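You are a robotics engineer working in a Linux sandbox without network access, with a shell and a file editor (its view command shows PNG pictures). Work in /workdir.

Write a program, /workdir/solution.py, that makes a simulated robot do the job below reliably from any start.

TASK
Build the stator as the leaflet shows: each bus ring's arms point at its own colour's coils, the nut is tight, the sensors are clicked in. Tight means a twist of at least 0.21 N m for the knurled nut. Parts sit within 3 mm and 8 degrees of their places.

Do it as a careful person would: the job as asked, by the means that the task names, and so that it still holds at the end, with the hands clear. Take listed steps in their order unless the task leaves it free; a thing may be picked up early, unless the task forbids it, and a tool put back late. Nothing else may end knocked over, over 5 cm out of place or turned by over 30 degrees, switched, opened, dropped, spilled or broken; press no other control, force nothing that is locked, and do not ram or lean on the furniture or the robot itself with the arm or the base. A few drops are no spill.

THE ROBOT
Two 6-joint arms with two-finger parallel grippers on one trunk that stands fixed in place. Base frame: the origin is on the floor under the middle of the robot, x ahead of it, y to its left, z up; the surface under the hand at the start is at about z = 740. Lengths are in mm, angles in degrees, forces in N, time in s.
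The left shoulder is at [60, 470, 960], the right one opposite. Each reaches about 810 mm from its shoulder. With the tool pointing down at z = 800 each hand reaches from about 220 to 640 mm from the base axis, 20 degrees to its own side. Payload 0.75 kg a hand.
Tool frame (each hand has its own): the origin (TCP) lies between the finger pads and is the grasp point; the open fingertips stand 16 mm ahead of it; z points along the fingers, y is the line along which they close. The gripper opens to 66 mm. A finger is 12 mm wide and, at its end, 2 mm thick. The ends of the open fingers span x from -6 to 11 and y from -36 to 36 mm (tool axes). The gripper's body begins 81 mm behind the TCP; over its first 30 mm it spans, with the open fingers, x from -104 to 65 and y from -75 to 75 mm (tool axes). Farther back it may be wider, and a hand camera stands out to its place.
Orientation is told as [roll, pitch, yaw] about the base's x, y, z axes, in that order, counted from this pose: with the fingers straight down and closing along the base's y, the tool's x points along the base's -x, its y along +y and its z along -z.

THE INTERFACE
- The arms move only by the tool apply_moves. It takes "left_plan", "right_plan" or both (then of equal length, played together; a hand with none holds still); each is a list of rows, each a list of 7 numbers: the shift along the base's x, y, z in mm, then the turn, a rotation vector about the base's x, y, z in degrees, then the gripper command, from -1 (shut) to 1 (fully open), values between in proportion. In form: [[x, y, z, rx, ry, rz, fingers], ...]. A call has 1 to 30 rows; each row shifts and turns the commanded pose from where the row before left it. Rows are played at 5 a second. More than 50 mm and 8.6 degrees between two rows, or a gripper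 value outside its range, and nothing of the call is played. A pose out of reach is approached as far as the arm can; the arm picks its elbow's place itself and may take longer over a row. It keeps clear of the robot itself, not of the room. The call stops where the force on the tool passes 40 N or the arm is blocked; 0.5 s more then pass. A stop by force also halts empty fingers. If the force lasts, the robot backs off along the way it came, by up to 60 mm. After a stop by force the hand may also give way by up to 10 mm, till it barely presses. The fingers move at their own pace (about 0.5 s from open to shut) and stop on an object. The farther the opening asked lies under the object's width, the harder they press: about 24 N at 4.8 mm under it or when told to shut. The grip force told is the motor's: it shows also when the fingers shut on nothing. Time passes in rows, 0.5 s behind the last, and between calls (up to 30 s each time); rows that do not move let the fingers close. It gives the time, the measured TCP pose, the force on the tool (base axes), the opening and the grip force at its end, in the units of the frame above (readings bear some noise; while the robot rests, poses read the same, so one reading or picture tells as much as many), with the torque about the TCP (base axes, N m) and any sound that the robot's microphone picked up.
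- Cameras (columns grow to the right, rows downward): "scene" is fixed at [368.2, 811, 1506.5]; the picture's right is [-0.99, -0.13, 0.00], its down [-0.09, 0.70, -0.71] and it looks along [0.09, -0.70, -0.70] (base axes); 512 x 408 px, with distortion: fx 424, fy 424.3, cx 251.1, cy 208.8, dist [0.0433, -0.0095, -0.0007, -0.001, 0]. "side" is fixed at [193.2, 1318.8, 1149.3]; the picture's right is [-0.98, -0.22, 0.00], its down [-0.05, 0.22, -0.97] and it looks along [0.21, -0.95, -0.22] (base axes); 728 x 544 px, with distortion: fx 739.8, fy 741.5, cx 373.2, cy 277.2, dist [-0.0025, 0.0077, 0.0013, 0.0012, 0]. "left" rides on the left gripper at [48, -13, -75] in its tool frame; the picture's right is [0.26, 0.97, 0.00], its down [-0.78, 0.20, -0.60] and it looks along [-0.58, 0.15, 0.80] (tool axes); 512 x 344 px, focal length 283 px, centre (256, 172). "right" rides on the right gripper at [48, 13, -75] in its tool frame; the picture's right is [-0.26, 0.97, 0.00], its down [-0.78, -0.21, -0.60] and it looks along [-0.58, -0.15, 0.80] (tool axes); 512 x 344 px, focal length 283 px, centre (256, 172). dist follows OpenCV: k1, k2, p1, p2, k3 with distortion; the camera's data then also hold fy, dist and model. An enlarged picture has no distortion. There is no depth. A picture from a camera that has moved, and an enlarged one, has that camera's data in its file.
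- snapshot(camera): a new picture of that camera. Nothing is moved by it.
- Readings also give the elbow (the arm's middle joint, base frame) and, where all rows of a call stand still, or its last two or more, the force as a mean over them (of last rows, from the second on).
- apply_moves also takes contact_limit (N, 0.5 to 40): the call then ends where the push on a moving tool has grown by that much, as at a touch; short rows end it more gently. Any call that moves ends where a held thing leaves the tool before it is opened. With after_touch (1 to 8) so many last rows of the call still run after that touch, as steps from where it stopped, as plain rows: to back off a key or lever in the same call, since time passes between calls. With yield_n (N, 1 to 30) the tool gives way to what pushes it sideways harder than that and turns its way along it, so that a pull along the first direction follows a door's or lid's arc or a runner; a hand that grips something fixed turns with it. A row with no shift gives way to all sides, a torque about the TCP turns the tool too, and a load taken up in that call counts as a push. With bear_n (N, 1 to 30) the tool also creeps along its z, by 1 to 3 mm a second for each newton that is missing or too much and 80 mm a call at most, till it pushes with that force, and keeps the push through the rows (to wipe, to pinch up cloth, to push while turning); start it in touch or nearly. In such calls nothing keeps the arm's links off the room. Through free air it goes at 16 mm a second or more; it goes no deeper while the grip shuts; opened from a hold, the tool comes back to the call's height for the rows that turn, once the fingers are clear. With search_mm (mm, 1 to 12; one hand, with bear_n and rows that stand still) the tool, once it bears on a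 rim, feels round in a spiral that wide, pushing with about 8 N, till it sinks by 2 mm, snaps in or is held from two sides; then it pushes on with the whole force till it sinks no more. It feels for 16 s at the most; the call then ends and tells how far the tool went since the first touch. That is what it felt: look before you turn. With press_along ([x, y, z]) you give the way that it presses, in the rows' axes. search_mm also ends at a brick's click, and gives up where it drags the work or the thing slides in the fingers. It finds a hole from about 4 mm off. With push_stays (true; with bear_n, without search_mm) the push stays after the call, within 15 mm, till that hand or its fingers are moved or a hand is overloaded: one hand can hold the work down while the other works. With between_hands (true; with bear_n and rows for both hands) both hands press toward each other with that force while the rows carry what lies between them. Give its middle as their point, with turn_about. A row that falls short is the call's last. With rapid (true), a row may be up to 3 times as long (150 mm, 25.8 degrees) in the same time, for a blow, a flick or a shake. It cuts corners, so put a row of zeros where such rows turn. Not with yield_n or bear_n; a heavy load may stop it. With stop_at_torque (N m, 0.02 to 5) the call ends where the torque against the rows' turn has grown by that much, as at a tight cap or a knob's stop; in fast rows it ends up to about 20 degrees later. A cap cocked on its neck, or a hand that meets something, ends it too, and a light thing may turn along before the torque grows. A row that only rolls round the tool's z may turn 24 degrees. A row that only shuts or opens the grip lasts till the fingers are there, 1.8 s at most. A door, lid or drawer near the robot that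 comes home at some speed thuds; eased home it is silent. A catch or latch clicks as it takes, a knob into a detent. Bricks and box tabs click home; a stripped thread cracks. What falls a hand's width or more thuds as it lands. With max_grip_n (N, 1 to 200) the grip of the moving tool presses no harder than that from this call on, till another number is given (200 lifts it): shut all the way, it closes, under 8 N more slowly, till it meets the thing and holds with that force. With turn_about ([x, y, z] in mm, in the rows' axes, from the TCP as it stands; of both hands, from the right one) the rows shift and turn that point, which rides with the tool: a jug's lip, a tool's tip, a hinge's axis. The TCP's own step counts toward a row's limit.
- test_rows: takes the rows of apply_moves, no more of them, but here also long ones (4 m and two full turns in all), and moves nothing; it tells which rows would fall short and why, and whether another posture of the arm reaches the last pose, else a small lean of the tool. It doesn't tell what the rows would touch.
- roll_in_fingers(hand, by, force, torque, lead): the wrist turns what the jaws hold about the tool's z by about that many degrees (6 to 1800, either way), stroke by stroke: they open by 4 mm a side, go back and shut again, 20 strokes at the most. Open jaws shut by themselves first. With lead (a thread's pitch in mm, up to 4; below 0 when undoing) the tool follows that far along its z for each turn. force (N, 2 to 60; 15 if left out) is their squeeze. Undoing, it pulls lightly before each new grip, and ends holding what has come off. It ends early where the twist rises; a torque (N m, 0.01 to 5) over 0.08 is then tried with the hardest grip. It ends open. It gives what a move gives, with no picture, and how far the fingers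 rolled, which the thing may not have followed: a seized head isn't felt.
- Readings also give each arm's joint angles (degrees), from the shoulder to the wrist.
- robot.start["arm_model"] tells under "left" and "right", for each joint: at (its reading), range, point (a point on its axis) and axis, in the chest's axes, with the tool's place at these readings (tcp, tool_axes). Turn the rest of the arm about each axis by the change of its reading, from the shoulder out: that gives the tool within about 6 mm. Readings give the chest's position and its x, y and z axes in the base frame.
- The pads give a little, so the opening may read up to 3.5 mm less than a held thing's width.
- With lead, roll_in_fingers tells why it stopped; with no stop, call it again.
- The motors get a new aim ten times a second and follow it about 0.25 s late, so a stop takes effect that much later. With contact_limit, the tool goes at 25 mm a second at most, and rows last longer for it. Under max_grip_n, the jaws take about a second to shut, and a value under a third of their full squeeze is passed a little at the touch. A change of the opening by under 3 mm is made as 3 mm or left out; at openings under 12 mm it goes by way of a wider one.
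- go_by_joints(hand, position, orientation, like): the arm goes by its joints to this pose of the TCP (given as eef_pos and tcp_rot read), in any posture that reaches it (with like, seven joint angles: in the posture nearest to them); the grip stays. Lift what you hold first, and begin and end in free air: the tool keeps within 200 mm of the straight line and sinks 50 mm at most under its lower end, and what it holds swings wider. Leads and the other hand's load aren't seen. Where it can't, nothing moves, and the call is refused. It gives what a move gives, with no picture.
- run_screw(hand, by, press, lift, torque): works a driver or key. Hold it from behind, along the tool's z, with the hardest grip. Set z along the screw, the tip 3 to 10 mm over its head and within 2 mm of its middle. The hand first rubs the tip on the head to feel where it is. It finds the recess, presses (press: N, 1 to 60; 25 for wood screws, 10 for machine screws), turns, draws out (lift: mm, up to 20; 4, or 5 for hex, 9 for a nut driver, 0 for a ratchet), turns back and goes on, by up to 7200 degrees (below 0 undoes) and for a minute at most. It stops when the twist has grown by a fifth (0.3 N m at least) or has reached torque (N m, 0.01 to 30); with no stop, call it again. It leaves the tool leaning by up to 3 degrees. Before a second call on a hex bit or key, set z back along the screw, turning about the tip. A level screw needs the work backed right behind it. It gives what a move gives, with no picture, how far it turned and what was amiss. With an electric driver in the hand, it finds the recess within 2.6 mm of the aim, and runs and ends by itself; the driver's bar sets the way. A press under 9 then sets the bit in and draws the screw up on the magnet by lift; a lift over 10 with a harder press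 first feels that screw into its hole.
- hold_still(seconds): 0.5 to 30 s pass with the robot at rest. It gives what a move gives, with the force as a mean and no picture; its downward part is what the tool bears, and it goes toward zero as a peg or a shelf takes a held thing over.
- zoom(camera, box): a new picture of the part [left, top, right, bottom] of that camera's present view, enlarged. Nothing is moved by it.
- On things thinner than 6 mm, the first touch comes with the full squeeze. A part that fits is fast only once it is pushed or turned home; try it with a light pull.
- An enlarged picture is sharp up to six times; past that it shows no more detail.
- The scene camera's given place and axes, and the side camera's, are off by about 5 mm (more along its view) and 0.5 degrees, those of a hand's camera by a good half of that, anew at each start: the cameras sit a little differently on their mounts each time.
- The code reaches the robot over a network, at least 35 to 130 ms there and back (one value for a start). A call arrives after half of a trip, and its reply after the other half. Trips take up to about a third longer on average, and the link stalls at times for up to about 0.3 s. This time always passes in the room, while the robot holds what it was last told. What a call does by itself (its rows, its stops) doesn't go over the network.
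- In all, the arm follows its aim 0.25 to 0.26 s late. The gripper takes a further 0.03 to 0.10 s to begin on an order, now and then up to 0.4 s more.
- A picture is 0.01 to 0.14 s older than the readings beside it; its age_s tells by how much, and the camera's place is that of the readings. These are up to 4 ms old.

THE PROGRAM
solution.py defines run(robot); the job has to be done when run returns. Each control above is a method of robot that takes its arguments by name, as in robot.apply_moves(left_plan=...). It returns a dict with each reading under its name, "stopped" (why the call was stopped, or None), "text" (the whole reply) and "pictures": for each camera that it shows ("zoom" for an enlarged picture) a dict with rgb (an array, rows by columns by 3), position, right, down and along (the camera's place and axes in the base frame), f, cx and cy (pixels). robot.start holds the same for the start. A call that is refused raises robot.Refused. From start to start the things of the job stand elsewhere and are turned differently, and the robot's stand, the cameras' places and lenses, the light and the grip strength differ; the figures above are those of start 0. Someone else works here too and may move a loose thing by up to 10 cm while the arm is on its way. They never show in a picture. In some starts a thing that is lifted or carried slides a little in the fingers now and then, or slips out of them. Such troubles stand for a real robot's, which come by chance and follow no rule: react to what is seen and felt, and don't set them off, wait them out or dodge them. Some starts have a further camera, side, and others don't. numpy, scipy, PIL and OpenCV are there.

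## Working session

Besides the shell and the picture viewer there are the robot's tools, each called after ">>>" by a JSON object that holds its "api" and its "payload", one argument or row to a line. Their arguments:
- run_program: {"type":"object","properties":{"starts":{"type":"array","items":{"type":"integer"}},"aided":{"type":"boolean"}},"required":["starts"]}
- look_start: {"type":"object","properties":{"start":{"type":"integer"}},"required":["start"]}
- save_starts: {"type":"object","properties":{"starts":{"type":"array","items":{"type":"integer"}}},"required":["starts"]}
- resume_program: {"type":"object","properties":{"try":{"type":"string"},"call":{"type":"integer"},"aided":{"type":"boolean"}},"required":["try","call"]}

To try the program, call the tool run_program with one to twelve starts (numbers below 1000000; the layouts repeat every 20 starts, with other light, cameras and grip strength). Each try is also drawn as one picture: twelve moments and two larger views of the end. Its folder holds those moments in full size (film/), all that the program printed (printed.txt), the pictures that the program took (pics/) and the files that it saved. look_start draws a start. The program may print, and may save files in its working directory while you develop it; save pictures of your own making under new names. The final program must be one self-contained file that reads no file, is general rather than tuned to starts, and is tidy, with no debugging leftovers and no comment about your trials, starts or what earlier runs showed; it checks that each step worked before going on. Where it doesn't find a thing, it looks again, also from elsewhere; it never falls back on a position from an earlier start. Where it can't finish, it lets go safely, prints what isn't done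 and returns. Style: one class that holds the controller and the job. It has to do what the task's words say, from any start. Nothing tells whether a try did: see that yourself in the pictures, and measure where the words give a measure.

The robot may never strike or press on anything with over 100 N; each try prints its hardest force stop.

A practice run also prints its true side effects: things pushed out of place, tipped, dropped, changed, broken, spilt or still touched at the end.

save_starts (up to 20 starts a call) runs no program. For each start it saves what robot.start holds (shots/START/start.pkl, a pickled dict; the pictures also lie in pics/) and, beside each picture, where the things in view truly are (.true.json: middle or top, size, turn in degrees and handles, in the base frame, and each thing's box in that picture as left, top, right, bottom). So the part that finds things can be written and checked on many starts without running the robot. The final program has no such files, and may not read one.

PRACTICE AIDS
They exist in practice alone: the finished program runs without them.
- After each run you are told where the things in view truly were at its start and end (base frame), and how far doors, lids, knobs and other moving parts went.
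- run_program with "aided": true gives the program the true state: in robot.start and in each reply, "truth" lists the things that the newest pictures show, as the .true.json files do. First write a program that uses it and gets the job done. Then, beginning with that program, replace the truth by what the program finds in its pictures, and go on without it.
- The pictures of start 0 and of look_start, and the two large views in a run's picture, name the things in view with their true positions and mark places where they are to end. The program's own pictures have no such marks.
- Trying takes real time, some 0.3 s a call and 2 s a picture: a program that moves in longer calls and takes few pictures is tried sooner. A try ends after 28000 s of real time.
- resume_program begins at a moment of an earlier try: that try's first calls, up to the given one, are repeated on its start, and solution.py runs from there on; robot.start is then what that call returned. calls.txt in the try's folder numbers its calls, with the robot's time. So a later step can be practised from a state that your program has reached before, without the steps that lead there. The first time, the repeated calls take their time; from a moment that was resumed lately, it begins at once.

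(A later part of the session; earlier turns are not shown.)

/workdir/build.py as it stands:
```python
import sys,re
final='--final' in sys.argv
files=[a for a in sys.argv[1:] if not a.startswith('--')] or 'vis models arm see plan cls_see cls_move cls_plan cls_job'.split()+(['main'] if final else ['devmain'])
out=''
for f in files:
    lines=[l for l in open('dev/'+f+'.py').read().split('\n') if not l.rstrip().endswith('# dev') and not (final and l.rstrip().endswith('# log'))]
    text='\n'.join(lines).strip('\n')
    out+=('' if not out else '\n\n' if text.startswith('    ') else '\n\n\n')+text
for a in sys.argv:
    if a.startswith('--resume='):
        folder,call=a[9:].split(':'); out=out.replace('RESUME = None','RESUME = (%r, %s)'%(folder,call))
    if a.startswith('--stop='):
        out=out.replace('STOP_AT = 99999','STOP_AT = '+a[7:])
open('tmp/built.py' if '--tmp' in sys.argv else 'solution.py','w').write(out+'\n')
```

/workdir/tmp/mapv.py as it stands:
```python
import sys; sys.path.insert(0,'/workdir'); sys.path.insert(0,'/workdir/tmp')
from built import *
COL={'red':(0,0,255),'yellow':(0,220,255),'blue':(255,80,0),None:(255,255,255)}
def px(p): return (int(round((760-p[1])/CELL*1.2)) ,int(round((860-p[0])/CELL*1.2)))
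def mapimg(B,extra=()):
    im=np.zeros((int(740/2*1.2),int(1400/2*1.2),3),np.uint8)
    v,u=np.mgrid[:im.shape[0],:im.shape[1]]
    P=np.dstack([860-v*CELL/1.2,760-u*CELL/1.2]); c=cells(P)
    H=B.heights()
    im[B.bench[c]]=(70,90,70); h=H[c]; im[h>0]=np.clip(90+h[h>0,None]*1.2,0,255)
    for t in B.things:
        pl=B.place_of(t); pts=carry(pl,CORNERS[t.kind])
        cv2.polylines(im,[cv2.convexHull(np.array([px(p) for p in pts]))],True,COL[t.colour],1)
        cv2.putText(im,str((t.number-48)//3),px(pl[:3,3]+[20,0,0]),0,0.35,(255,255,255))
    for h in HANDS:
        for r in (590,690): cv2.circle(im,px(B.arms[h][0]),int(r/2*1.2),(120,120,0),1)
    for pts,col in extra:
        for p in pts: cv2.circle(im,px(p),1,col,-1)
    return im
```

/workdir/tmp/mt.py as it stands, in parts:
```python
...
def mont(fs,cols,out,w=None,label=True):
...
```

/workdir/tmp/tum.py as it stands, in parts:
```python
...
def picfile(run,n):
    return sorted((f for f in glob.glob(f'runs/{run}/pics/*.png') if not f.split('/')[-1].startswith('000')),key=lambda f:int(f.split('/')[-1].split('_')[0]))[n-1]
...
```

View /workdir/runs/025_start26/film.png

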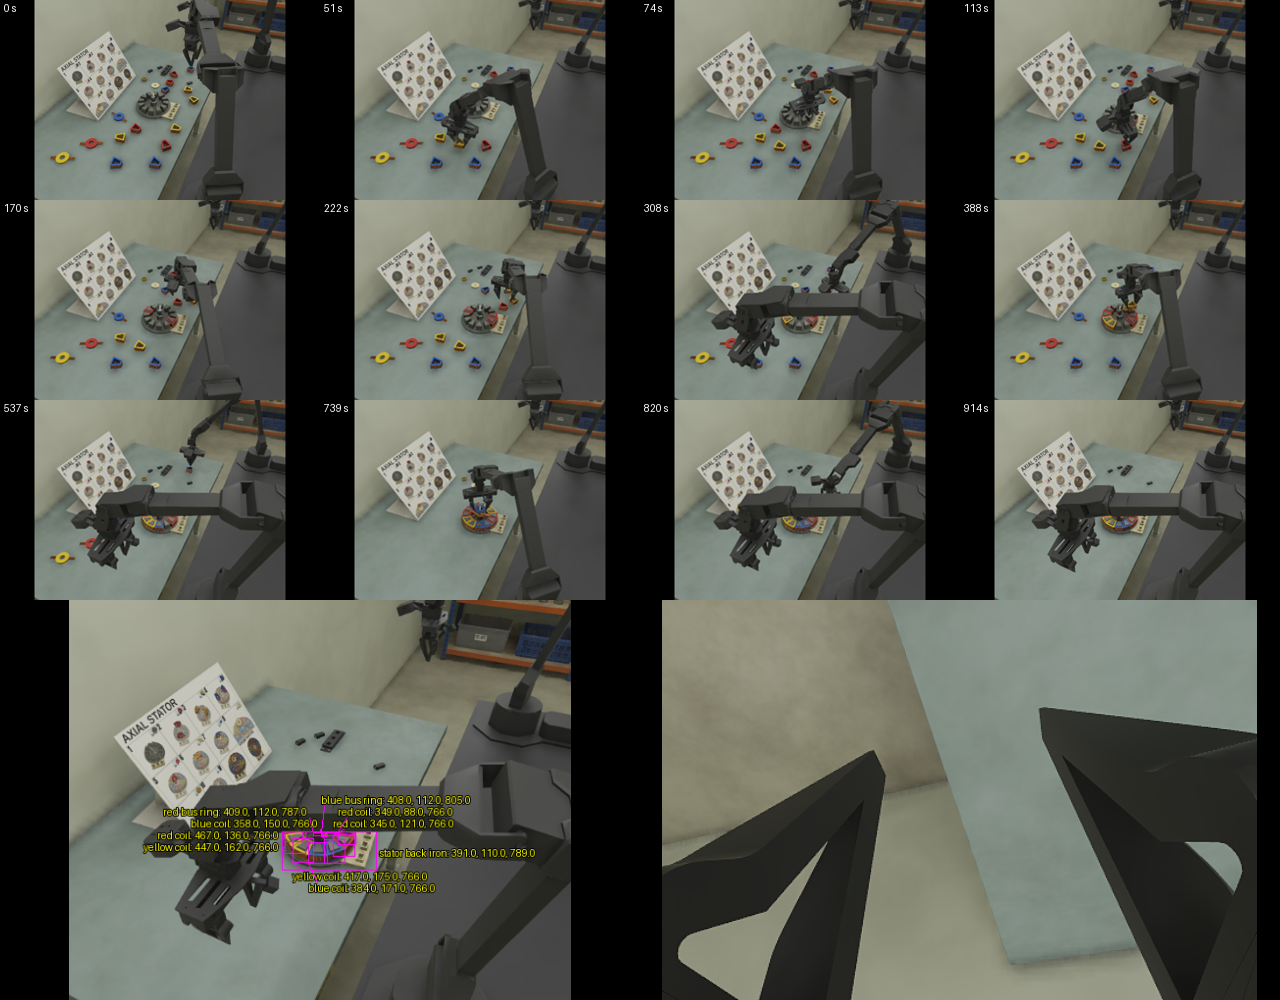

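```bash
cd /workdir && cat tmp/tum.py tmp/mt.py tmp/a5.py tmp/ed.py; ls runs/025_start26/pics | tail -5; grep -n -B14 -A40 "776.5   TROUBLE" runs/025_start29/out.txt | cut -c1-200
```

```text
from mapv import *
import glob,json,time
from mt import mont
def picfile(run,n):
    return sorted((f for f in glob.glob(f'runs/{run}/pics/*.png') if not f.split('/')[-1].startswith('000')),key=lambda f:int(f.split('/')[-1].split('_')[0]))[n-1]
def getview(run,n,D=None):
    D=D or pickle.load(open(f'runs/{run}/log.pkl','rb'))
    e=[e for e in D['log'] if e['what']=='view' and e['n']==n][0]
    B=revive(run,min(D['moments']))
    f=picfile(run,n); j=json.load(open(f[:-3]+'json')); j['rgb']=np.ascontiguousarray(cv2.imread(f)[...,::-1]); v=make_view(j)
    v.update(hand=e['hand'],opening=e['opening'],seen=[],n=n,joints=B.joints[e['hand']])
    for hull in finger_hulls(v['opening']): v['free'][silhouette(v,carry(inv(e['mount']),hull),4)]=0
    v['paint']=paint(v,e['mat']); B.camera=lambda view,errors=None:e['camera']; B.reply={'clock':0}
    B.things=[];B.held=None
    for k,c,p,seen,seat,held in e['things']:
        if held: continue
        t=B.add_thing(k,c,p,None)
        if k=='stator': B.stator=t
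        if seat: t.seat=inv(B.place_of(B.stator))@p
    return B,v
def show(B,v,kind,places,k=4,half=55):
    cam=B.camera(v); c=project(v,carry(inv(cam)@places[0],MIDDLES[kind]))
    half=int(np.clip(42*v['f']/np.linalg.norm(places[0][:3,3]-cam[:3,3]),20,120)); k=150/half
    M=np.array([[k,0,150-k*c[0]],[0,k,150-k*c[1]]]); im=cv2.warpAffine(np.clip(v['rgb'][...,::-1]*1.3,0,255).astype(np.uint8),M,(300,300),flags=cv2.INTER_CUBIC)
    for pl in places:
        fr=inv(cam)@pl; p,a=edge_points(v,SHAPES[kind],fr,spacing=1.5)
        for u in project(v,carry(fr,p)): cv2.circle(im,tuple(np.round(M@np.r_[u,1]).astype(int).tolist()),0,(0,255,0),-1)
    return im
if __name__=='__main__':
    ims=[]
    for run,n,kind,spot in [('024_start38',48,'coil',(396,609)),('024_start38',50,'coil',(394,608)),('024_start38',109,'coil',(396,611)),('024_start38',110,'coil',(398,617)),
                       ('024_start33',101,'sensor',(550,-184)),('024_start33',102,'sensor',(548,-183)),('024_start33',101,'sensor',(561,-53)),('024_start33',90,'sensor',(637,-112))]:
        B,v=getview(run,n); spot=np.r_[spot,750.]
        t0=time.time(); a=B.best_pose(v,kind,spot,RESTS[kind]); b=B.tumbled_pose(v,kind,spot)
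        print(run,n,'usual %.2f tumbled %.2f'%(a[0],b[0]),b[1],carry(b[2],MIDDLES[kind]),'up',b[2][2,:3].round(2).tolist(),'low %.1f'%(carry(b[2],CORNERS[kind])[:,2].min()-TABLE),'%.1fs'%(time.time()-t0))
        ims.append(show(B,v,kind,[b[2]]))
    mont(ims,4,'tmp/v.png')
import sys,cv2,numpy as np,glob
def mont(fs,cols,out,w=None,label=True):
    ims=[]
    for f in fs:
        im=cv2.imread(f) if isinstance(f,str) else f.copy()
        if w: im=cv2.resize(im,(w,int(round(im.shape[0]*w/im.shape[1]))),interpolation=cv2.INTER_AREA if w<im.shape[1] else cv2.INTER_CUBIC)
        if label and isinstance(f,str): cv2.putText(im,f.split('/')[-1][:-4],(3,14),0,0.5,(0,255,255),1)
        ims.append(im)
    H=max(i.shape[0] for i in ims);W=max(i.shape[1] for i in ims)
    ims=[cv2.copyMakeBorder(i,0,H-i.shape[0],0,W-i.shape[1],0) for i in ims]
    while len(ims)%cols: ims.append(np.zeros_like(ims[0]))
    cv2.imwrite(out,np.vstack([np.hstack(ims[i:i+cols]) for i in range(0,len(ims),cols)]))
if __name__=='__main__':
    mont(sys.argv[3:],int(sys.argv[1]),'tmp/v.png',int(sys.argv[2]) or None)
from mapv import *
import re,glob,sys
key=sys.argv[2] if len(sys.argv)>2 else 'did not get round'
for d in sorted(glob.glob('runs/'+sys.argv[1]+'_*')):
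    L=open(d+'/out.txt').read().split('\n'); D=None
    for i,l in enumerate(L):
        if key in l and 'TROUBLE' in l:
            t=float(l.split()[0]); D=D or pickle.load(open(d+'/log.pkl','rb'))
            hop=[x for x in L[:i] if 'HOP' in x][-1]; print(d[5:],hop[:110])
            for x in L[max(i-5,0):i]:
                if 'sight' in x and hop.split('#')[0].split()[-1] in x: print('   ',x[:120])
            for e in [e for e in D['log'] if e['what']=='move' and t-7<e['t']<=t+0.01][-5:]: print('    ',round(e['t'],1),e['miss'],e['q'].round(),e['force'],e['rows'])
def sub(f,old,new,count=1):
    p='/workdir/dev/'+f+'.py'; s=open(p).read()
    assert s.count(old)>=1,(f,old)
    assert count!=1 or s.count(old)==1,(f,old,s.count(old))
    open(p,'w').write(s.replace(old,new))
def between(f,start,end,new):
    p='/workdir/dev/'+f+'.py'; s=open(p).read()
    assert s.count(start)==1,(f,start,s.count(start))
    i=s.index(start); j=s.index(end,i) if end else len(s)
    open(p,'w').write(s[:i]+new+s[j:])
644_left.png
646_left.json
646_left.png
650_left.json
650_left.png
424- 741.7 HOP nut#3 [401.  20. 740.] left cost 0.02 grasp 5 32 46 tilt 0 -> ('seat', array([ 0.,  0., 78.]))
425- 749.3     sight 84 stator#0 0.42 213 [-0.1  0.2 -0.1  0.4  0.1 -0.1] 9
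426- 749.3     sight 84 nut#3 0.68 94 [ 1.6  1.2 -0.2  0.1 -0.1  0.6] 1
427- 749.3   view 84 left tip [395.8  24.  787.9] seen 2 missing []
428- 756.9     shut left nut#3 32 30.8 [ 3.3 -2.1  2.   0.2  0.2  0.3]
429- 760.8     grip 85 nut#3 0.63 94 [-0.4  1.3  1.3  2.7  1.9  0.8]
430- 760.8     sight 85 stator#0 0.63 1340 [ 0.5 -0.4 -0.1 -0.1 -0.2  0. ] 2
431- 760.8   view 85 left tip [449.6 159.6 852.8] seen 2 missing []
432- 763.3     aligned nut#3 [-0.  -1.1  0.9  0.1 -0.   0.1]
433- 764.3     press 94.8 5 0 -3.1 [ 1.2 -1.4 -3.1  0.1  0.2 -0.2] [2.5, -1.4, 11.1]
434- 765.3     press 86.5 4 0.0 5.0 [ 1.3 -1.5  5.  -0.1 -0.1  0. ] [4.1, -3.9, 8.0]
435- 776.5     sight 86 stator#0 0.69 1843 [ 0.  -0.   0.1  0.  -0.   0. ] 0
436- 776.5   view 86 left tip [455.4 150.5 872.2] seen 1 missing []
437- 776.5     seated 86 nut#3 0.26 92 [-0.4 -0.  18.1  0.1 -0.4  0. ] 0.73
438: 776.5   TROUBLE the nut is not seen on its seat
439- 785.3   view 87 left tip [303.5 228.3 941.2] seen 1 missing []
440- 785.3 call 518
441- 785.3 HOP nut#15 [697. -96. 740.] left cost inf grasp 0 32 46 tilt 50 -> ('seat', array([ 0.,  0., 78.]))
442- 790.8     pocket 88 -36 0.91 {'dark': 0.98}
443- 790.8     pocket 88 0 0.91 {'dark': 0.98}
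444- 790.8     pocket 88 36 0.88 {'mat': 0.09, 'dark': 0.91}
445- 790.8   view 88 right tip [ 425.1 -261.8  939.5] seen 4 missing [('nut', None)]
446- 793.1   view 89 right tip [ 406.4 -121.6  940.8] seen 1 missing [('nut', None)]
447- 796.1     pocket 90 -36 1.00 {'dark': 1.0}
448- 796.1     pocket 90 0 1.00 {'dark': 1.0}
449- 796.1     pocket 90 36 0.84 {'other': 0.18, 'dark': 0.78}
450- 796.1   view 90 right tip [ 534.7 -341.3  938.7] seen 4 missing [('nut', None)]
451- 802.7     discover 91 [360. 199.] nut pale 0.34 nut pale -0.10 tumbled [347. 203. 766.] up [-0.3  0.4 -0.9]
452- 802.7     discover 91 [747. 264.] nut pale 0.39 nut pale 0.63 tumbled [753. 255. 756.] up [1. 0. 0.]
453- 802.7   view 91 left tip [484.1 224.6 934. ] seen 3 missing []
454- 802.7   TROUBLE there is no way to take the nut
455- 811.0   view 92 left tip [356.3 174.3 941.8] seen 1 missing []
456- 811.0 call 532
457- 811.0 HOP nut#28 [710. 251. 740.] left cost inf grasp 0 32 46 tilt 87 -> ('seat', array([ 0.,  0., 78.]))
458- 814.7     discover 93 [737. 182.] nut yellow -0.23 nut yellow 0.31 tumbled [733. 195. 760.] up [ 0.9 -0.  -0.4]
459- 814.7     discover 93 [366. 210.] nut pale 0.22 nut pale 0.36 tumbled [367. 227. 755.] up [0.9 0.1 0.5]
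460- 814.7     discover 93 [712. 192.] nut pale -0.10 nut pale 0.33 tumbled [699. 192. 746.] up [ 0.6 -0.   0.8]
461- 814.7   view 93 left tip [527.8 343.2 933.4] seen 1 missing [('nut', None)]
462- 820.8     discover 94 [737. 185.] nut yellow -0.24 nut yellow 0.23 tumbled [699. 213. 778.] up [0.9 0.  0.4]
463- 820.8     discover 94 [712. 195.] nut pale -0.09 nut pale 0.43 tumbled [685. 202. 767.] up [0.6 0.2 0.8]
464- 820.8   view 94 left tip [531.6 344.3 935.8] seen 3 missing []
465- 820.8   TROUBLE there is no way to take the nut
466- 826.8   view 95 left tip [422.8 261.9 940.9] seen 1 missing []
467- 826.8 call 540
468- 826.8 HOP nut#29 [686. 202. 766.] left cost inf grasp 0 32 46 tilt 49 -> ('seat', array([ 0.,  0., 78.]))
469- 831.3     discover 96 [737. 182.] nut yellow -0.19 nut pale 0.29 tumbled [688. 215. 799.] up [ 0.7  0.3 -0.6]
470- 831.3     discover 96 [368. 210.] nut pale 0.18 nut pale 0.32 tumbled [369. 210. 762.] up [ 0.9  0.  -0.4]
471- 831.3     discover 96 [712. 192.] nut pale -0.08 nut pale 0.40 tumbled [682. 207. 771.] up [ 0.9 -0.  -0.5]
472- 831.3   view 96 left tip [531.3 344.5 934.5] seen 1 missing [('nut', None)]
473- 836.5     discover 97 [361. 199.] nut pale 0.37 nut pale 0.35 tumbled [373. 207. 757.] up [ 1.  0. -0.]
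474- 836.5     discover 97 [763. 267.] nut None 0.00 nut None -0.07 tumbled [725. 251. 774.] up [ 1. -0.  0.]
475- 836.5   view 97 left tip [482.5 227.3 936.6] seen 1 missing [('nut', None)]
476- 841.4     discover 98 [708. 205.] nut pale -0.27 nut pale 0.36 tumbled [670. 222. 765.] up [0.9 0.  0.5]
477- 841.4     discover 98 [710. 183.] nut pale 0.01 nut pale 0.27 tumbled [671. 207. 762.] up [0.9 0.  0.5]
478- 841.4   view 98 left tip [548.  472.7 935.4] seen 0 missing [('nut', None)]
```

```bash
cd /workdir && cat > tmp/pv.py <<'E'
import sys
from tum import *
# pv.py cols run:n run:n ...
mont([picfile(a.split(':')[0],int(a.split(':')[1])) for a in sys.argv[2:]],int(sys.argv[1]),'tmp/v.png')
E
cat tmp/mapv.py | head -20; python3 tmp/pv.py 3 025_start26:92 025_start26:93 025_start26:91 025_start29:85 025_start29:86 025_start29:87; sed -n 479,620p runs/025_start29/out.txt | grep -v "discover\|pocket" | cut -c1-170
```

```text
import sys; sys.path.insert(0,'/workdir'); sys.path.insert(0,'/workdir/tmp')
from built import *
COL={'red':(0,0,255),'yellow':(0,220,255),'blue':(255,80,0),None:(255,255,255)}
def px(p): return (int(round((760-p[1])/CELL*1.2)) ,int(round((860-p[0])/CELL*1.2)))
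def mapimg(B,extra=()):
    im=np.zeros((int(740/2*1.2),int(1400/2*1.2),3),np.uint8)
    v,u=np.mgrid[:im.shape[0],:im.shape[1]]
    P=np.dstack([860-v*CELL/1.2,760-u*CELL/1.2]); c=cells(P)
    H=B.heights()
    im[B.bench[c]]=(70,90,70); h=H[c]; im[h>0]=np.clip(90+h[h>0,None]*1.2,0,255)
    for t in B.things:
        pl=B.place_of(t); pts=carry(pl,CORNERS[t.kind])
        cv2.polylines(im,[cv2.convexHull(np.array([px(p) for p in pts]))],True,COL[t.colour],1)
        cv2.putText(im,str((t.number-48)//3),px(pl[:3,3]+[20,0,0]),0,0.35,(255,255,255))
    for h in HANDS:
        for r in (590,690): cv2.circle(im,px(B.arms[h][0]),int(r/2*1.2),(120,120,0),1)
    for pts,col in extra:
        for p in pts: cv2.circle(im,px(p),1,col,-1)
    return im
 846.8   view 99 left tip [403.9 123.3 936.9] seen 1 missing [('nut', None)]
 853.3   view 100 right tip [ 407.2 -128.4  937. ] seen 5 missing [('nut', None)]
 860.7   view 101 left tip [318.8 471.9 937.7] seen 1 missing [('nut', None)]
 864.2   view 102 left tip [299.2  46.1 940.2] seen 2 missing [('nut', None)]
 869.4   view 103 left tip [465.9 579.3 939.4] seen 0 missing [('nut', None)]
 874.5   view 104 right tip [ 465.3 -358.4  939.2] seen 2 missing [('nut', None)]
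 879.2   view 105 left tip [466.7 361.7 941.8] seen 1 missing [('nut', None)]
 879.2   TROUBLE there is no way to take the nut
 885.7   view 106 left tip [320.8 467.  941.6] seen 1 missing [('nut', None)]
 888.0   view 107 left tip [353.1 300.  939.2] seen 3 missing []
 888.0 call 570
 888.0 HOP nut#31 [457. 150. 831.] left cost 0.21 grasp 93 32 46 tilt 29 -> ('seat', array([ 0.,  0., 78.]))
 892.4     sight 108 stator#0 0.63 1063 [-0.1  0.   0.1  0.1  0.1 -0.2] 3
 892.4     sight 108 nut#31 0.73 94 [-1.   1.2  3.7 -0.9 -1.9 -1.4] 1
 892.4   view 108 left tip [430.4 157.1 871.3] seen 2 missing []
 898.5     shut left nut#31 32 30.8 [ 0.4 -0.2 -0.7 -0.1  0.2 -0. ]
 901.6     grip 109 nut#31 0.79 94 [-0.2  0.2 -0.1 -1.3  5.5  0.2]
 901.6     sight 109 stator#0 0.64 1360 [ 0.2  0.1  0.3 -0.1 -0.3  0. ] 6
 901.6   view 109 left tip [450.8 156.8 852.6] seen 2 missing []
 905.7     aligned nut#31 [-0.   1.5 -2.7  0.4  0.5 -0.1]
 906.7     press 94.8 5 0 -6.8 [-1.1  0.6 -6.8 -0.   0.3  0.1] [5.5, -4.0, 2.0]
 907.5     press 86.5 4 0.0 -0.0 [-0.4  0.5 -0.  -0.   0.2  0.1] [-2.9, 3.2, 12.0]
 918.6     sight 110 stator#0 0.70 1932 [-0.1  0.   0.3  0.   0.   0. ] 0
 918.6   view 110 left tip [459.8 149.5 866.5] seen 1 missing [('nut', None)]
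 918.6     seated 110 nut#31 0.79 92 [-0.   0.1  7.5  0.   0.1 -0. ] 0.89
 918.6 call 593
 923.0     shut left nut#31 32 30.6 [ 0.2 -0.7  0.3 -0.2 -0.4  0.1]
 938.1     sight 111 stator#0 0.70 1821 [-0.1  0.2 -0.2 -0.1 -0.1  0. ] 2
 938.1   view 111 left tip [458.9 150.3 869. ] seen 1 missing [('nut', None)]
 938.1     seated 111 nut#31 0.75 94 [ 0.1  0.1  6.6 -0.   0.2 -0. ] 0.92
 938.1 call 604
 942.9     shut left nut#31 32 30.6 [-1.1 -0.6  0.8 -0.2  0.  -0.3]
 958.5     sight 112 stator#0 0.69 1841 [ 0.1  0.1  0.2 -0.1 -0.1  0. ] 1
 958.5   view 112 left tip [456.9 149.3 868.3] seen 1 missing [('nut', None)]
 958.5     seated 112 nut#31 0.69 94 [ 0.1 -0.   5.9 -0.   0.1  0. ] 0.92
 958.5 call 615
 962.7     shut left nut#31 32 30.6 [-2.1 -0.4  2.1 -0.1 -0.2  0.1]
 977.9     sight 113 stator#0 0.69 1841 [-0.1 -0.3  0.1 -0.1 -0.1  0. ] 2
 977.9   view 113 left tip [456.3 149.3 866.2] seen 1 missing [('nut', None)]
 977.9     seated 113 nut#31 0.68 93 [ 0.1  0.1  5.1 -0.1  0.1  0. ] 0.91
 977.9 call 626
 982.6     shut left nut#31 32 30.4 [-0.1 -0.6  1.3 -0.   0.3 -0.3]
 998.3     sight 114 stator#0 0.70 1834 [ 0.1  0.1 -0.1  0.  -0.1  0.1] 2
 998.3   view 114 left tip [456.8 150.4 865.2] seen 1 missing [('nut', None)]
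 998.3     seated 114 nut#31 0.58 94 [ 0.1  0.1  4.  -0.2  0.3 -0. ] 0.90
 998.3 call 637
1003.9     shut left nut#31 32 30.6 [-1.2 -0.6  1.7 -0.1 -0.4 -0.1]
1019.5     sight 115 stator#0 0.69 1823 [ 0.2 -0.   0.  -0.  -0.1 -0. ] 0
1019.5   view 115 left tip [457.4 150.8 863.9] seen 1 missing [('nut', None)]
1019.5     seated 115 nut#31 0.63 94 [ 0.1  0.1  3.3 -0.2  0.1 -0. ] 0.90
1019.5 call 649
1023.7     shut left nut#31 32 30.4 [-0.5 -0.7  1.1 -0.1 -0.1  0. ]
1038.8     sight 116 stator#0 0.69 1844 [-0.1  0.1  0.2 -0.1 -0.  -0. ] 1
1038.8   view 116 left tip [457.7 148.1 864.6] seen 1 missing [('nut', None)]
1038.8     seated 116 nut#31 0.66 94 [ 0.3  0.1  2.4 -0.2  0.4 -0. ] 0.90
1038.8 call 660
1044.8     shut left nut#31 32 30.6 [-0.1 -0.6  1.3 -0.   0.   0. ]
1053.7     stopped stopped in row 22 (left hand): the torque grew by the amount asked; the commanded pose is now the measured one
1059.1     sight 117 stator#0 0.62 1866 [-0.   0.  -0.1 -0.  -0.  -0.1] 1
1059.1   view 117 left tip [458.2 145.3 861.5] seen 1 missing [('nut', None)]
1059.1     seated 117 nut#31 0.65 93 [ 0.3  0.1  2.2 -0.1  0.3 -0. ] 0.89
1059.1 call 672
1065.8     shut left nut#31 32 31.0 [ 0.2 -0.6 -1.3 -0.1  0.2 -0.2]
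1067.7     stopped stopped in row 3 (left hand): the torque grew by the amount asked; the commanded pose is now the measured one
1072.2     sight 118 stator#0 0.62 1871 [ 0.  -0.2  0.1  0.1  0.  -0. ] 2
1072.2   view 118 left tip [459.5 146.4 863.6] seen 1 missing [('nut', None)]
1072.2     seated 118 nut#31 0.65 94 [ 0.2  0.1  2.5 -0.2  0.3 -0. ] 0.90
1072.2 call 685
1077.0     shut left nut#31 32 30.6 [ 0.3 -0.4  0.8 -0.1  0.1  0. ]
1078.9     stopped stopped in row 3 (left hand): the torque grew by the amount asked; the commanded pose is now the measured one
1082.8     sight 119 stator#0 0.63 1848 [ 0.1 -0.1 -0.1  0.1  0.  -0. ] 1
1082.8   view 119 left tip [457.7 148.2 860.3] seen 1 missing [('nut', None)]
1082.8     seated 119 nut#31 0.63 94 [ 0.4  0.1  2.5 -0.3  0.2 -0.1] 0.90
1082.8 call 696
1087.2     shut left nut#31 32 30.6 [-0.1 -0.5  1.  -0.  -0.2 -0.3]
1089.1     stopped stopped in row 3 (left hand): the torque grew by the amount asked; the commanded pose is now the measured one
1092.9     sight 120 stator#0 0.63 1848 [-0.2  0.1 -0.   0.1  0.  -0. ] 1
1092.9   view 120 left tip [457.6 148.7 862.5] seen 1 missing [('nut', None)]
1092.9     seated 120 nut#31 0.64 94 [ 0.4  0.1  2.4 -0.3  0.2 -0. ] 0.89
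1092.9 call 707
1097.6     shut left nut#31 32 30.6 [ 0.  -0.4  2.3 -0.1 -0.2 -0.1]
1099.5     stopped stopped in row 3 (left hand): the torque grew by the amount asked; the commanded pose is now the measured one
1103.9     sight 121 stator#0 0.62 1851 [ 0.2 -0.3 -0.3  0.  -0.   0. ] 2
1103.9   view 121 left tip [456.1 148.1 858.5] seen 1 missing [('nut', None)]
1103.9     seated 121 nut#31 0.65 93 [ 0.3  0.1  2.2 -0.3  0.3 -0. ] 0.88
1103.9 call 718
1110.0     shut left nut#31 32 30.6 [ 2.4 -0.5 -1.8  0.   0.3  0.4]
1111.3     twist -150.0 37 30.6 80.2
1112.5     twist -139.2 25 30.4 80.3
1113.7     twist -128.2 6 29.7 80.5
1117.7     sight 122 stator#0 0.62 1847 [-0.   0.4  0.2  0.1  0.1 -0. ] 1
1117.7   view 122 left tip [458.7 140.7 864.5] seen 1 missing [('nut', None)]
1117.7     seated 122 nut#31 0.63 94 [ 0.2  0.   2.  -0.1 -0.   0. ] 0.89
1117.7 call 732
1122.5     shut left nut#31 32 30.6 [-0.1 -0.7 -0.9  0.1  0.4  0.1]
1123.7     twist -150.2 40 30.8 80.0
1124.8     twist -139.4 32 30.8 80.0
1126.0     twist -130.2 40 30.4 80.3
1129.8     sight 123 stator#0 0.63 1908 [0.1 0.2 0.1 0.2 0.1 0. ] 3
1129.8   view 123 left tip [453.9 145.1 858.5] seen 1 missing [('nut', None)]
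1129.8     seated 123 nut#31 0.62 94 [-0.4 -0.2  0.1 -0.  -0.8 -0.1] 0.88
1129.8 call 743
1129.8 HOP sensor#30 [ 629. -232.  745.] right cost 4.08 grasp 70 33.9 47.9 tilt 10 -> (array([ 608., -355.,  745.]), 'up 0.0')
1145.9     sight 124 sensor#30 0.75 88 [ 0.   0.  -0.5  2.8 -0.  -0.3] 0
1145.9   view 124 right tip [ 615.2 -220.4  788.8] seen 2 missing []
1153.5     shut right sensor#30 33.9 32.9 [ 4.  -3.9  1.6  0.5  1.1  0.2]
1156.6     grip 125 sensor#30 0.62 81 [-1.2  0.1  0.   0.7  1.  -1.9]
1156.6   view 125 right tip [ 596.6 -344.4  767.6] seen 2 missing []
1160.2     down sensor#30 1 [-0.2  1.6  1.3  0.   0.3  0. ]
1163.2 call 763
1163.2 HOP sensor#21 [ 683. -311.  745.] right cost 4.30 grasp 69 33.9 47.9 tilt 20 -> (array([ 608., -435.,  745.]), 'up 0.0')
1177.6     sight 126 sensor#21 0.75 90 [ 0.1  0.7 -0.9  0.2 -0.2 -0.3] 2
1177.6   view 126 right tip [ 666.  -295.7  781.2] seen 2 missing []
1182.6     shut right sensor#21 33.9 32.9 [ 0.2 -2.4  1.7 -0.1  0.1  0.1]
1186.0     grip 127 sensor#21 0.70 82 [-0.7 -0.9 -0.  -0.2  0.7 -1.1]
1186.0     sight 127 sensor#30 0.78 86 [ 0.4 -1.5  0.6 -1.7 -0.9 -0. ] 3
1186.0   view 127 right tip [ 601.9 -423.8  766.8] seen 2 missing []
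1188.6     down sensor#21 1 [-0.1  2.3  1.6  0.1  0.2  0.2]
1191.6 call 778
1191.6 HOP sensor#30 [ 609. -352.  745.] right cost 2.21 grasp 52 15.8 29.8 tilt 30 -> (array([380.,   0., 740.]), 'up 1.0')
1208.4     sight 128 sensor#30 0.62 85 [ 0.5  0.5  0.6  0.5 -1.  -0.4] 4
1208.4   view 128 right tip [ 585.6 -308.6  782.7] seen 2 missing []
1211.9     shut right sensor#30 15.8 14.9 [ 0.8  0.6 -0.2  0.  -0.   0.3]
1217.7     grip 129 sensor#30 0.68 83 [-2.6 -0.2 -0.2 -1.3 -4.2 -2.2]
1217.7   view 129 right tip [379.4   2.  791.3] seen 2 missing []
1220.7     down sensor#30 1 [0.5 0.4 1.6 0.  0.  0.2]
1223.9 call 791
1223.9 HOP sensor#30 [381.   1. 740.] left cost 0.00 grasp 16 15.8 29.8 tilt 0 -> ('seat', array([112., -40.,  13.]))
```

View /workdir/tmp/v.png

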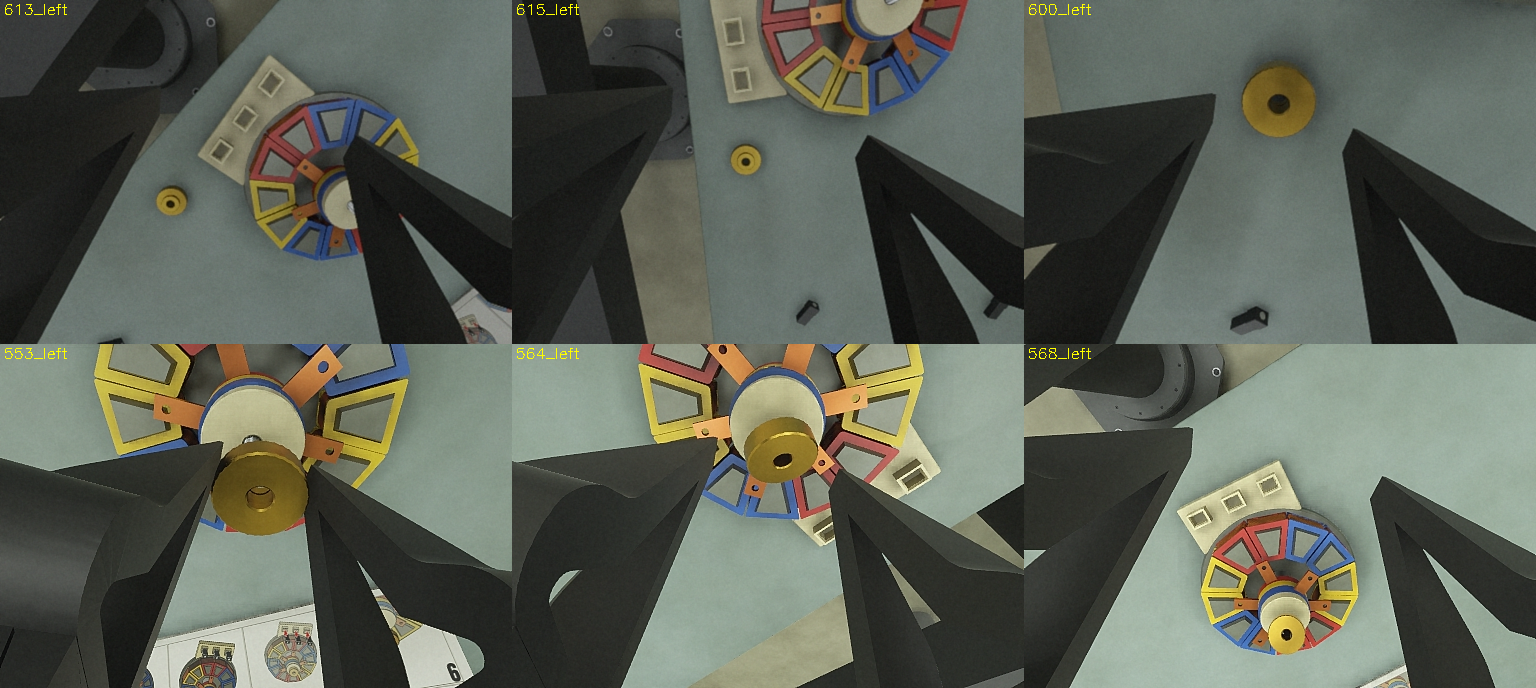

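```bash
cd /workdir && awk '$1>890' runs/025_start33/out.txt | grep -v "pocket\|twist\|press\| call\|seated\|stator#" | cut -c1-190 | head -70
```

```text
 891.7     discover 91 [608. 131.] sensor None 0.00 sensor None -0.07 tumbled [614. 136. 743.] up [ 0.1 -0.3  1. ]
 891.7   view 91 left tip [284.7 338.7 936.2] seen 1 missing [('sensor', None)]
 896.7     discover 92 [238. 182.] sensor dark 0.12 sensor dark 0.25 tumbled [213. 196. 755.] up [ 0.5 -0.9 -0.1]
 896.7   view 92 left tip [300.3 230.8 941.2] seen 1 missing [('sensor', None)]
 902.0   view 93 left tip [309.2 400.1 936.7] seen 1 missing [('sensor', None)]
 905.2     discover 94 [578. -51.] sensor dark 0.41 sensor dark 0.30 tumbled [561. -78. 753.] up [ 0.7  0.7 -0. ]
 905.2     discover 94 [644. 223.] sensor None 0.00 sensor None -0.07 tumbled [621. 219. 749.] up [0.3 1.  0.1]
 905.2   view 94 left tip [305.   48.2 939.8] seen 2 missing [('sensor', None)]
 911.4     discover 95 [710. 283.] sensor dark -0.37 sensor dark 0.15 tumbled [678. 266. 788.] up [ 0.6 -0.3 -0.7]
 911.4     discover 95 [707. 194.] sensor dark -0.36 sensor dark 0.24 tumbled [686. 202. 779.] up [ 0.7 -0.1 -0.7]
 911.4   view 95 left tip [389.  383.1 943.2] seen 1 missing [('sensor', None)]
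 918.8     discover 96 [502. 846.] sensor dark 0.20 sensor dark 0.37 tumbled [493. 845. 749.] up [0.8 0.6 0.2]
 918.8   view 96 left tip [477.  470.1 938. ] seen 0 missing [('sensor', None)]
 926.5     discover 97 [ 550. -183.] sensor dark 0.39 sensor dark 0.42 tumbled [ 558. -186.  763.] up [ 0.8  0.1 -0.5]
 926.5     discover 97 [575. -50.] sensor dark 0.31 sensor dark 0.25 tumbled [565. -60. 768.] up [ 0.7  0.4 -0.6]
 926.5   view 97 right tip [ 359.1 -173.6  940.1] seen 3 missing [('sensor', None)]
 937.2     discover 98 [732. 280.] sensor dark -0.44 sensor dark 0.20 tumbled [689. 296. 801.] up [0.5 0.8 0.3]
 937.2     discover 98 [699. 292.] sensor dark -0.19 sensor dark 0.14 tumbled [675. 297. 771.] up [0.3 1.  0.1]
 937.2     discover 98 [721. 145.] sensor dark -0.31 sensor dark 0.22 tumbled [688. 196. 780.] up [ 0.7 -0.4  0.5]
 937.2   view 98 left tip [534.6 340.  940.7] seen 1 missing [('sensor', None)]
 946.4     discover 99 [279. 854.] sensor dark -0.02 sensor dark 0.25 tumbled [291. 836. 770.] up [ 0.6 -0.4 -0.7]
 946.4   view 99 left tip [426.  681.1 940.8] seen 0 missing [('sensor', None)]
 953.4     discover 100 [577. -52.] sensor dark 0.17 sensor dark 0.20 tumbled [543. -52. 748.] up [0.7 0.6 0.4]
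 953.4     discover 100 [ 615. -110.] sensor None 0.00 sensor None -0.07 tumbled [609. -94. 749.] up [0.2 0.9 0.4]
 953.4   view 100 left tip [357.1 170.5 939.6] seen 2 missing [('sensor', None)]
 953.4 HOP sensor#21 [ 553. -184.  758.] left cost inf grasp 0 15.8 29.8 tilt 169 -> ('seat', array([112.,   0.,  13.]))
 963.5     discover 101 [ 551. -183.] sensor dark 0.39 sensor dark 0.42 tumbled [ 532. -177.  749.] up [ 0.9 -0.4 -0. ]
 963.5     discover 101 [574. -50.] sensor dark 0.31 sensor dark 0.34 tumbled [575. -55. 753.] up [ 1.   0.3 -0.2]
 963.5   view 101 right tip [ 359.  -171.2  941. ] seen 3 missing [('sensor', None)]
 970.3     discover 102 [ 240. -197.] sensor dark 0.01 sensor dark 0.10 tumbled [ 251. -197.  749.] up [0.1 0.9 0.4]
 970.3     discover 102 [563. -47.] sensor dark 0.37 sensor dark 0.33 tumbled [573. -64. 762.] up [ 0.5 -0.8 -0.3]
 970.3     discover 102 [751. -56.] sensor None 0.00 sensor None -0.07 tumbled [739. -75. 753.] up [ 0.1 -1.  -0. ]
 970.3     discover 102 [562. -46.] sensor dark 0.37
 970.3   view 102 right tip [ 426.  -258.7  939. ] seen 2 missing [('sensor', None)]
 978.9     discover 103 [562. -48.] sensor dark 0.50 sensor dark 0.44 tumbled [577. -60. 757.] up [ 0.7 -0.7 -0. ]
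 978.9   view 103 right tip [ 534.4 -342.6  939.1] seen 4 missing []
 978.9   TROUBLE there is no way to take the sensor
 985.5   view 104 right tip [ 402.8 -468.9  941.8] seen 2 missing []
 985.5 HOP sensor#23 [578. -51. 745.] right cost 7.18 grasp 525 33.9 41.9 tilt 30 -> (array([515.,  -8., 745.]), 'up 0.0')
1000.1     sight 105 holder#8 0.62 439 [ 0.7  1.   0.6 -1.3 -0.3  0.2] 9
1000.1     sight 105 sensor#23 0.75 93 [-1.6  3.3  0.5 -2.7 -0.7  0.1] 28
1000.1   view 105 right tip [561.8 -71.9 785.6] seen 3 missing []
1004.6     shut right sensor#23 33.9 32.9 [ 0.8 -1.1  0.7 -0.3  0.5  0.3]
1007.2     grip 106 sensor#23 0.86 78 [-3.8  1.4  0.7 -0.8 -1.7 -1. ]
1007.2   view 106 right tip [493.9   4.  773.4] seen 1 missing []
1009.9     down sensor#23 1 [ 1.2  0.   1.2 -0.1 -0.3 -0.1]
1012.8 HOP sensor#23 [516.  -8. 745.] left cost 1.99 grasp 52 15.8 29.8 tilt 30 -> (array([460.,  60., 740.]), 'up 1.0')
1031.8     sight 107 sensor#23 0.59 89 [ 1.2 -2.  -0.6  0.4 -1.   0.1] 5
1031.8   view 107 left tip [475.6  13.4 781.7] seen 1 missing []
1035.2     shut left sensor#23 15.8 14.7 [ 2.  -1.   0.2  0.4 -0.5  0.2]
1042.9     grip 108 sensor#23 0.63 60 [-1.9 -0.2 -0.2 -0.3 -0.8  1.4]
1042.9   view 108 left tip [460.7  62.  788.4] seen 2 missing []
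1045.4     down sensor#23 1 [ 1.7 -1.   0.4 -0.  -0.  -0.1]
1048.3 HOP sensor#23 [463.  57. 740.] left cost 0.00 grasp 16 15.8 29.8 tilt 0 -> ('seat', array([112.,   0.,  13.]))
1056.5   view 109 left tip [463.4  54.9 811.4] seen 2 missing []
1060.5     shut left sensor#23 15.8 14.7 [ 2.7  1.4 -3.  -0.2  0.1  0.5]
1067.5     grip 110 sensor#23 0.55 58 [0.7 0.  0.5 0.2 1.  1.4]
1067.5   view 110 left tip [364.8 234.3 805.3] seen 2 missing []
1071.1     aligned sensor#23 [-1.   0.1 -1.5  0.1 -0.1 -0.1]
1073.0   EXTRA {'heard': 'snap'}
1075.9   view 111 left tip [366.5 236.3 815.4] seen 1 missing [('sensor', None)]
1075.9 HOP sensor#22 [ 532. -179.  746.] left cost inf grasp 0 15.8 29.8 tilt 135 -> ('seat', array([112.,  40.,  13.]))
1081.9     discover 112 [ 550. -183.] sensor dark 0.41 sensor dark 0.42 tumbled [ 558. -186.  763.] up [ 0.8  0.1 -0.5]
1081.9   view 112 right tip [ 357.9 -170.6  938.6] seen 3 missing []
1081.9   TROUBLE there is no way to take the sensor
1089.5   view 113 right tip [ 288.4 -340.5  938.9] seen 2 missing []
1089.5 HOP sensor#24 [ 556. -184.  754.] left cost inf grasp 0 15.8 29.8 tilt 164 -> ('seat', array([112.,  40.,  13.]))
1093.5     discover 114 [ 551. -183.] sensor dark 0.40 sensor dark 0.40 tumbled [ 532. -177.  748.] up [ 0.9 -0.3  0. ]
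1093.5     discover 114 [ 551. -184.] sensor dark 0.40
1093.5   view 114 right tip [ 355.  -173.8  940. ] seen 1 missing [('sensor', None)]
```

```bash
cd /workdir && awk '$1>890' runs/025_start37/out.txt | grep  "HOP\|TROUBLE\|shut right\|shut left sensor\|Not" | cut -c1-190 | head -70
```

```text
 925.0     shut right sensor#17 15.8 14.8 [-0.5  1.3  0.  -0.2 -0.2 -0.2]
 937.8 HOP sensor#17 [381.   0. 740.] left cost 0.00 grasp 16 15.8 29.8 tilt 0 -> ('seat', array([112., -40.,  13.]))
 953.2   TROUBLE the fingers did not get round the part
 957.3 HOP sensor#17 [380.   1. 740.] left cost 0.10 grasp 27 11.4 25.4 tilt 0 -> ('seat', array([112., -40.,  13.]))
 966.4     shut left sensor#17 11.4 10.9 [ 0.9 -1.6 -1.6  0.2  0.1 -0.1]
 982.5 HOP sensor#26 [ 573. -169.  745.] right cost 4.84 grasp 68 33.9 47.9 tilt 30 -> (array([ 575., -228.,  745.]), 'up 0.0')
1012.0 HOP sensor#27 [ 573. -168.  745.] right cost 4.84 grasp 68 33.9 47.9 tilt 30 -> (array([ 575., -228.,  745.]), 'up 0.0')
1038.4 HOP sensor#28 [ 573. -168.  745.] right cost 4.84 grasp 68 33.9 47.9 tilt 30 -> (array([ 575., -228.,  745.]), 'up 0.0')
1060.8 HOP sensor#29 [ 573. -168.  745.] right cost 4.84 grasp 68 33.9 47.9 tilt 30 -> (array([ 575., -228.,  745.]), 'up 0.0')
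1084.5 HOP sensor#30 [ 573. -168.  745.] right cost 4.84 grasp 68 33.9 47.9 tilt 30 -> (array([ 575., -228.,  745.]), 'up 0.0')
1108.5 HOP sensor#31 [ 573. -168.  745.] right cost 4.84 grasp 68 33.9 47.9 tilt 30 -> (array([ 575., -228.,  745.]), 'up 0.0')
1135.2 HOP sensor#32 [ 573. -168.  745.] right cost 4.84 grasp 68 33.9 47.9 tilt 30 -> (array([ 575., -228.,  745.]), 'up 0.0')
1162.0 HOP sensor#33 [ 573. -168.  745.] right cost 4.84 grasp 68 33.9 47.9 tilt 30 -> (array([ 575., -228.,  745.]), 'up 0.0')
1185.5 HOP sensor#34 [ 573. -168.  745.] right cost 4.84 grasp 68 33.9 47.9 tilt 30 -> (array([ 575., -228.,  745.]), 'up 0.0')
1211.8 HOP sensor#35 [ 573. -168.  745.] right cost 4.84 grasp 68 33.9 47.9 tilt 30 -> (array([ 575., -228.,  745.]), 'up 0.0')
1234.9 HOP sensor#36 [ 572. -168.  745.] right cost 4.84 grasp 68 33.9 47.9 tilt 30 -> (array([ 575., -228.,  745.]), 'up 0.0')
1262.1 HOP sensor#37 [ 573. -168.  745.] right cost 4.84 grasp 68 33.9 47.9 tilt 30 -> (array([ 575., -228.,  745.]), 'up 0.0')
1290.8 HOP sensor#38 [ 573. -168.  745.] right cost 4.84 grasp 68 33.9 47.9 tilt 30 -> (array([ 575., -228.,  745.]), 'up 0.0')
1319.6 HOP sensor#39 [ 573. -168.  745.] right cost 4.84 grasp 68 33.9 47.9 tilt 30 -> (array([ 575., -228.,  745.]), 'up 0.0')
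1346.7 HOP sensor#40 [ 573. -168.  745.] right cost 4.84 grasp 68 33.9 47.9 tilt 30 -> (array([ 575., -228.,  745.]), 'up 0.0')
1371.3 HOP sensor#41 [ 573. -168.  745.] right cost 4.84 grasp 68 33.9 47.9 tilt 30 -> (array([ 575., -228.,  745.]), 'up 0.0')
1396.3 HOP sensor#42 [ 572. -168.  745.] right cost 4.84 grasp 68 33.9 47.9 tilt 30 -> (array([ 575., -228.,  745.]), 'up 0.0')
1423.8 HOP sensor#43 [ 573. -168.  745.] right cost 4.84 grasp 68 33.9 47.9 tilt 30 -> (array([ 575., -228.,  745.]), 'up 0.0')
1449.9 HOP sensor#44 [ 573. -167.  745.] right cost 4.84 grasp 68 33.9 47.9 tilt 30 -> (array([ 575., -228.,  745.]), 'up 0.0')
1474.0 HOP sensor#45 [ 572. -168.  745.] right cost 4.84 grasp 68 33.9 47.9 tilt 30 -> (array([ 575., -228.,  745.]), 'up 0.0')
1497.2 HOP sensor#46 [ 573. -168.  745.] right cost 4.84 grasp 68 33.9 47.9 tilt 30 -> (array([ 575., -228.,  745.]), 'up 0.0')
1522.2 HOP sensor#47 [ 573. -167.  745.] right cost 4.84 grasp 68 33.9 47.9 tilt 30 -> (array([ 575., -228.,  745.]), 'up 0.0')
1548.7 HOP sensor#48 [ 573. -168.  745.] right cost 4.84 grasp 68 33.9 47.9 tilt 30 -> (array([ 575., -228.,  745.]), 'up 0.0')
1574.7 HOP sensor#49 [ 572. -168.  745.] right cost 4.84 grasp 68 33.9 47.9 tilt 30 -> (array([ 575., -228.,  745.]), 'up 0.0')
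1599.4 HOP sensor#50 [ 573. -168.  745.] right cost 4.84 grasp 68 33.9 47.9 tilt 30 -> (array([ 575., -228.,  745.]), 'up 0.0')
1625.9 HOP sensor#51 [ 572. -168.  745.] right cost 4.84 grasp 68 33.9 47.9 tilt 30 -> (array([ 575., -228.,  745.]), 'up 0.0')
1652.1 HOP sensor#52 [ 572. -168.  745.] right cost 4.84 grasp 68 33.9 47.9 tilt 30 -> (array([ 575., -228.,  745.]), 'up 0.0')
1675.7 HOP sensor#53 [ 573. -168.  745.] right cost 4.84 grasp 68 33.9 47.9 tilt 30 -> (array([ 575., -228.,  745.]), 'up 0.0')
1700.8 HOP sensor#54 [ 573. -168.  745.] right cost 4.84 grasp 68 33.9 47.9 tilt 30 -> (array([ 575., -228.,  745.]), 'up 0.0')
1724.3 HOP sensor#55 [ 573. -167.  745.] right cost 4.84 grasp 68 33.9 47.9 tilt 30 -> (array([ 575., -228.,  745.]), 'up 0.0')
Not fitted: 2 x sensor
```

```bash
cd /workdir && awk '$1>=982 && $1<1040' runs/025_start37/out.txt | cut -c1-190 | head -30; grep -n "view" runs/025_start37/out.txt | awk '$2>982' | head -3
```

```text
 982.5     sight 96 stator#7 0.61 991 [ 0.1  0.1  0.2  0.2  0.  -0. ] 4
 982.5   view 96 left tip [367.6 286.1 812.8] seen 1 missing [('sensor', None)]
 982.5     seated 96 sensor#17 0.56 65 [ 0.2 -0.   0.8  0.1 -0.4 -0.6] 0.75
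 982.5 call 621
 982.5 HOP sensor#26 [ 573. -169.  745.] right cost 4.84 grasp 68 33.9 47.9 tilt 30 -> (array([ 575., -228.,  745.]), 'up 0.0')
1007.6     pocket 97 -36 0.96 {'dark': 0.97}
1007.6     pocket 97 0 0.80 {'mat': 1.0}
1007.6     pocket 97 36 0.43 {'mat': 1.0}
1007.6     sight 97 sensor#26 0.70 94 [-2.5 -2.7  2.9 -0.6 -0.6 -0.2] 54
1007.6   view 97 right tip [ 552.3 -189.6  783. ] seen 3 missing [('sensor', None)]
1012.0     discover 98 [ 550. -167.] sensor dark 0.63
1012.0     pocket 98 -36 0.85 {'mat': 0.28, 'dark': 0.72}
1012.0     pocket 98 0 0.84 {'mat': 0.31, 'dark': 0.69}
1012.0     pocket 98 36 0.85 {'mat': 0.29, 'dark': 0.71}
1012.0   view 98 right tip [ 404.6 -123.5  939.4] seen 4 missing []
1012.0 call 626
1012.0 HOP sensor#27 [ 573. -168.  745.] right cost 4.84 grasp 68 33.9 47.9 tilt 30 -> (array([ 575., -228.,  745.]), 'up 0.0')
1034.3     pocket 99 -36 0.95 {'mat': 0.09, 'dark': 0.91}
1034.3     pocket 99 0 0.77 {'mat': 1.0}
1034.3     pocket 99 36 0.41 {'mat': 1.0}
1034.3     sight 99 sensor#27 0.67 93 [-1.7 -1.7  2.5 -0.5 -0.6 -0.4] 31
1034.3   view 99 right tip [ 551.1 -189.2  781. ] seen 3 missing [('sensor', None)]
1038.4     discover 100 [ 548. -166.] sensor dark 0.66
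1038.4     pocket 100 -36 0.85 {'mat': 0.31, 'dark': 0.69}
1038.4     pocket 100 0 0.84 {'mat': 0.25, 'dark': 0.75}
1038.4     pocket 100 36 0.85 {'mat': 0.31, 'dark': 0.69}
1038.4   view 100 right tip [ 406.6 -125.3  940.6] seen 4 missing []
1038.4 call 630
1038.4 HOP sensor#28 [ 573. -168.  745.] right cost 4.84 grasp 68 33.9 47.9 tilt 30 -> (array([ 575., -228.,  745.]), 'up 0.0')
545: 982.5   view 96 left tip [367.6 286.1 812.8] seen 1 missing [('sensor', None)]
553:1007.6   view 97 right tip [ 552.3 -189.6  783. ] seen 3 missing [('sensor', None)]
558:1012.0   view 98 right tip [ 404.6 -123.5  939.4] seen 4 missing []
```

```bash
cd /workdir && python3 build.py --tmp && python3 tmp/pv.py 3 025_start37:97 025_start37:98 025_start37:8 025_start33:105 025_start33:112 025_start33:103; grep -n "holder" runs/025_start37/out.txt | head -20
```

```text
9:  24.8     discover 1 [551. -87.] holder dark 0.60
```

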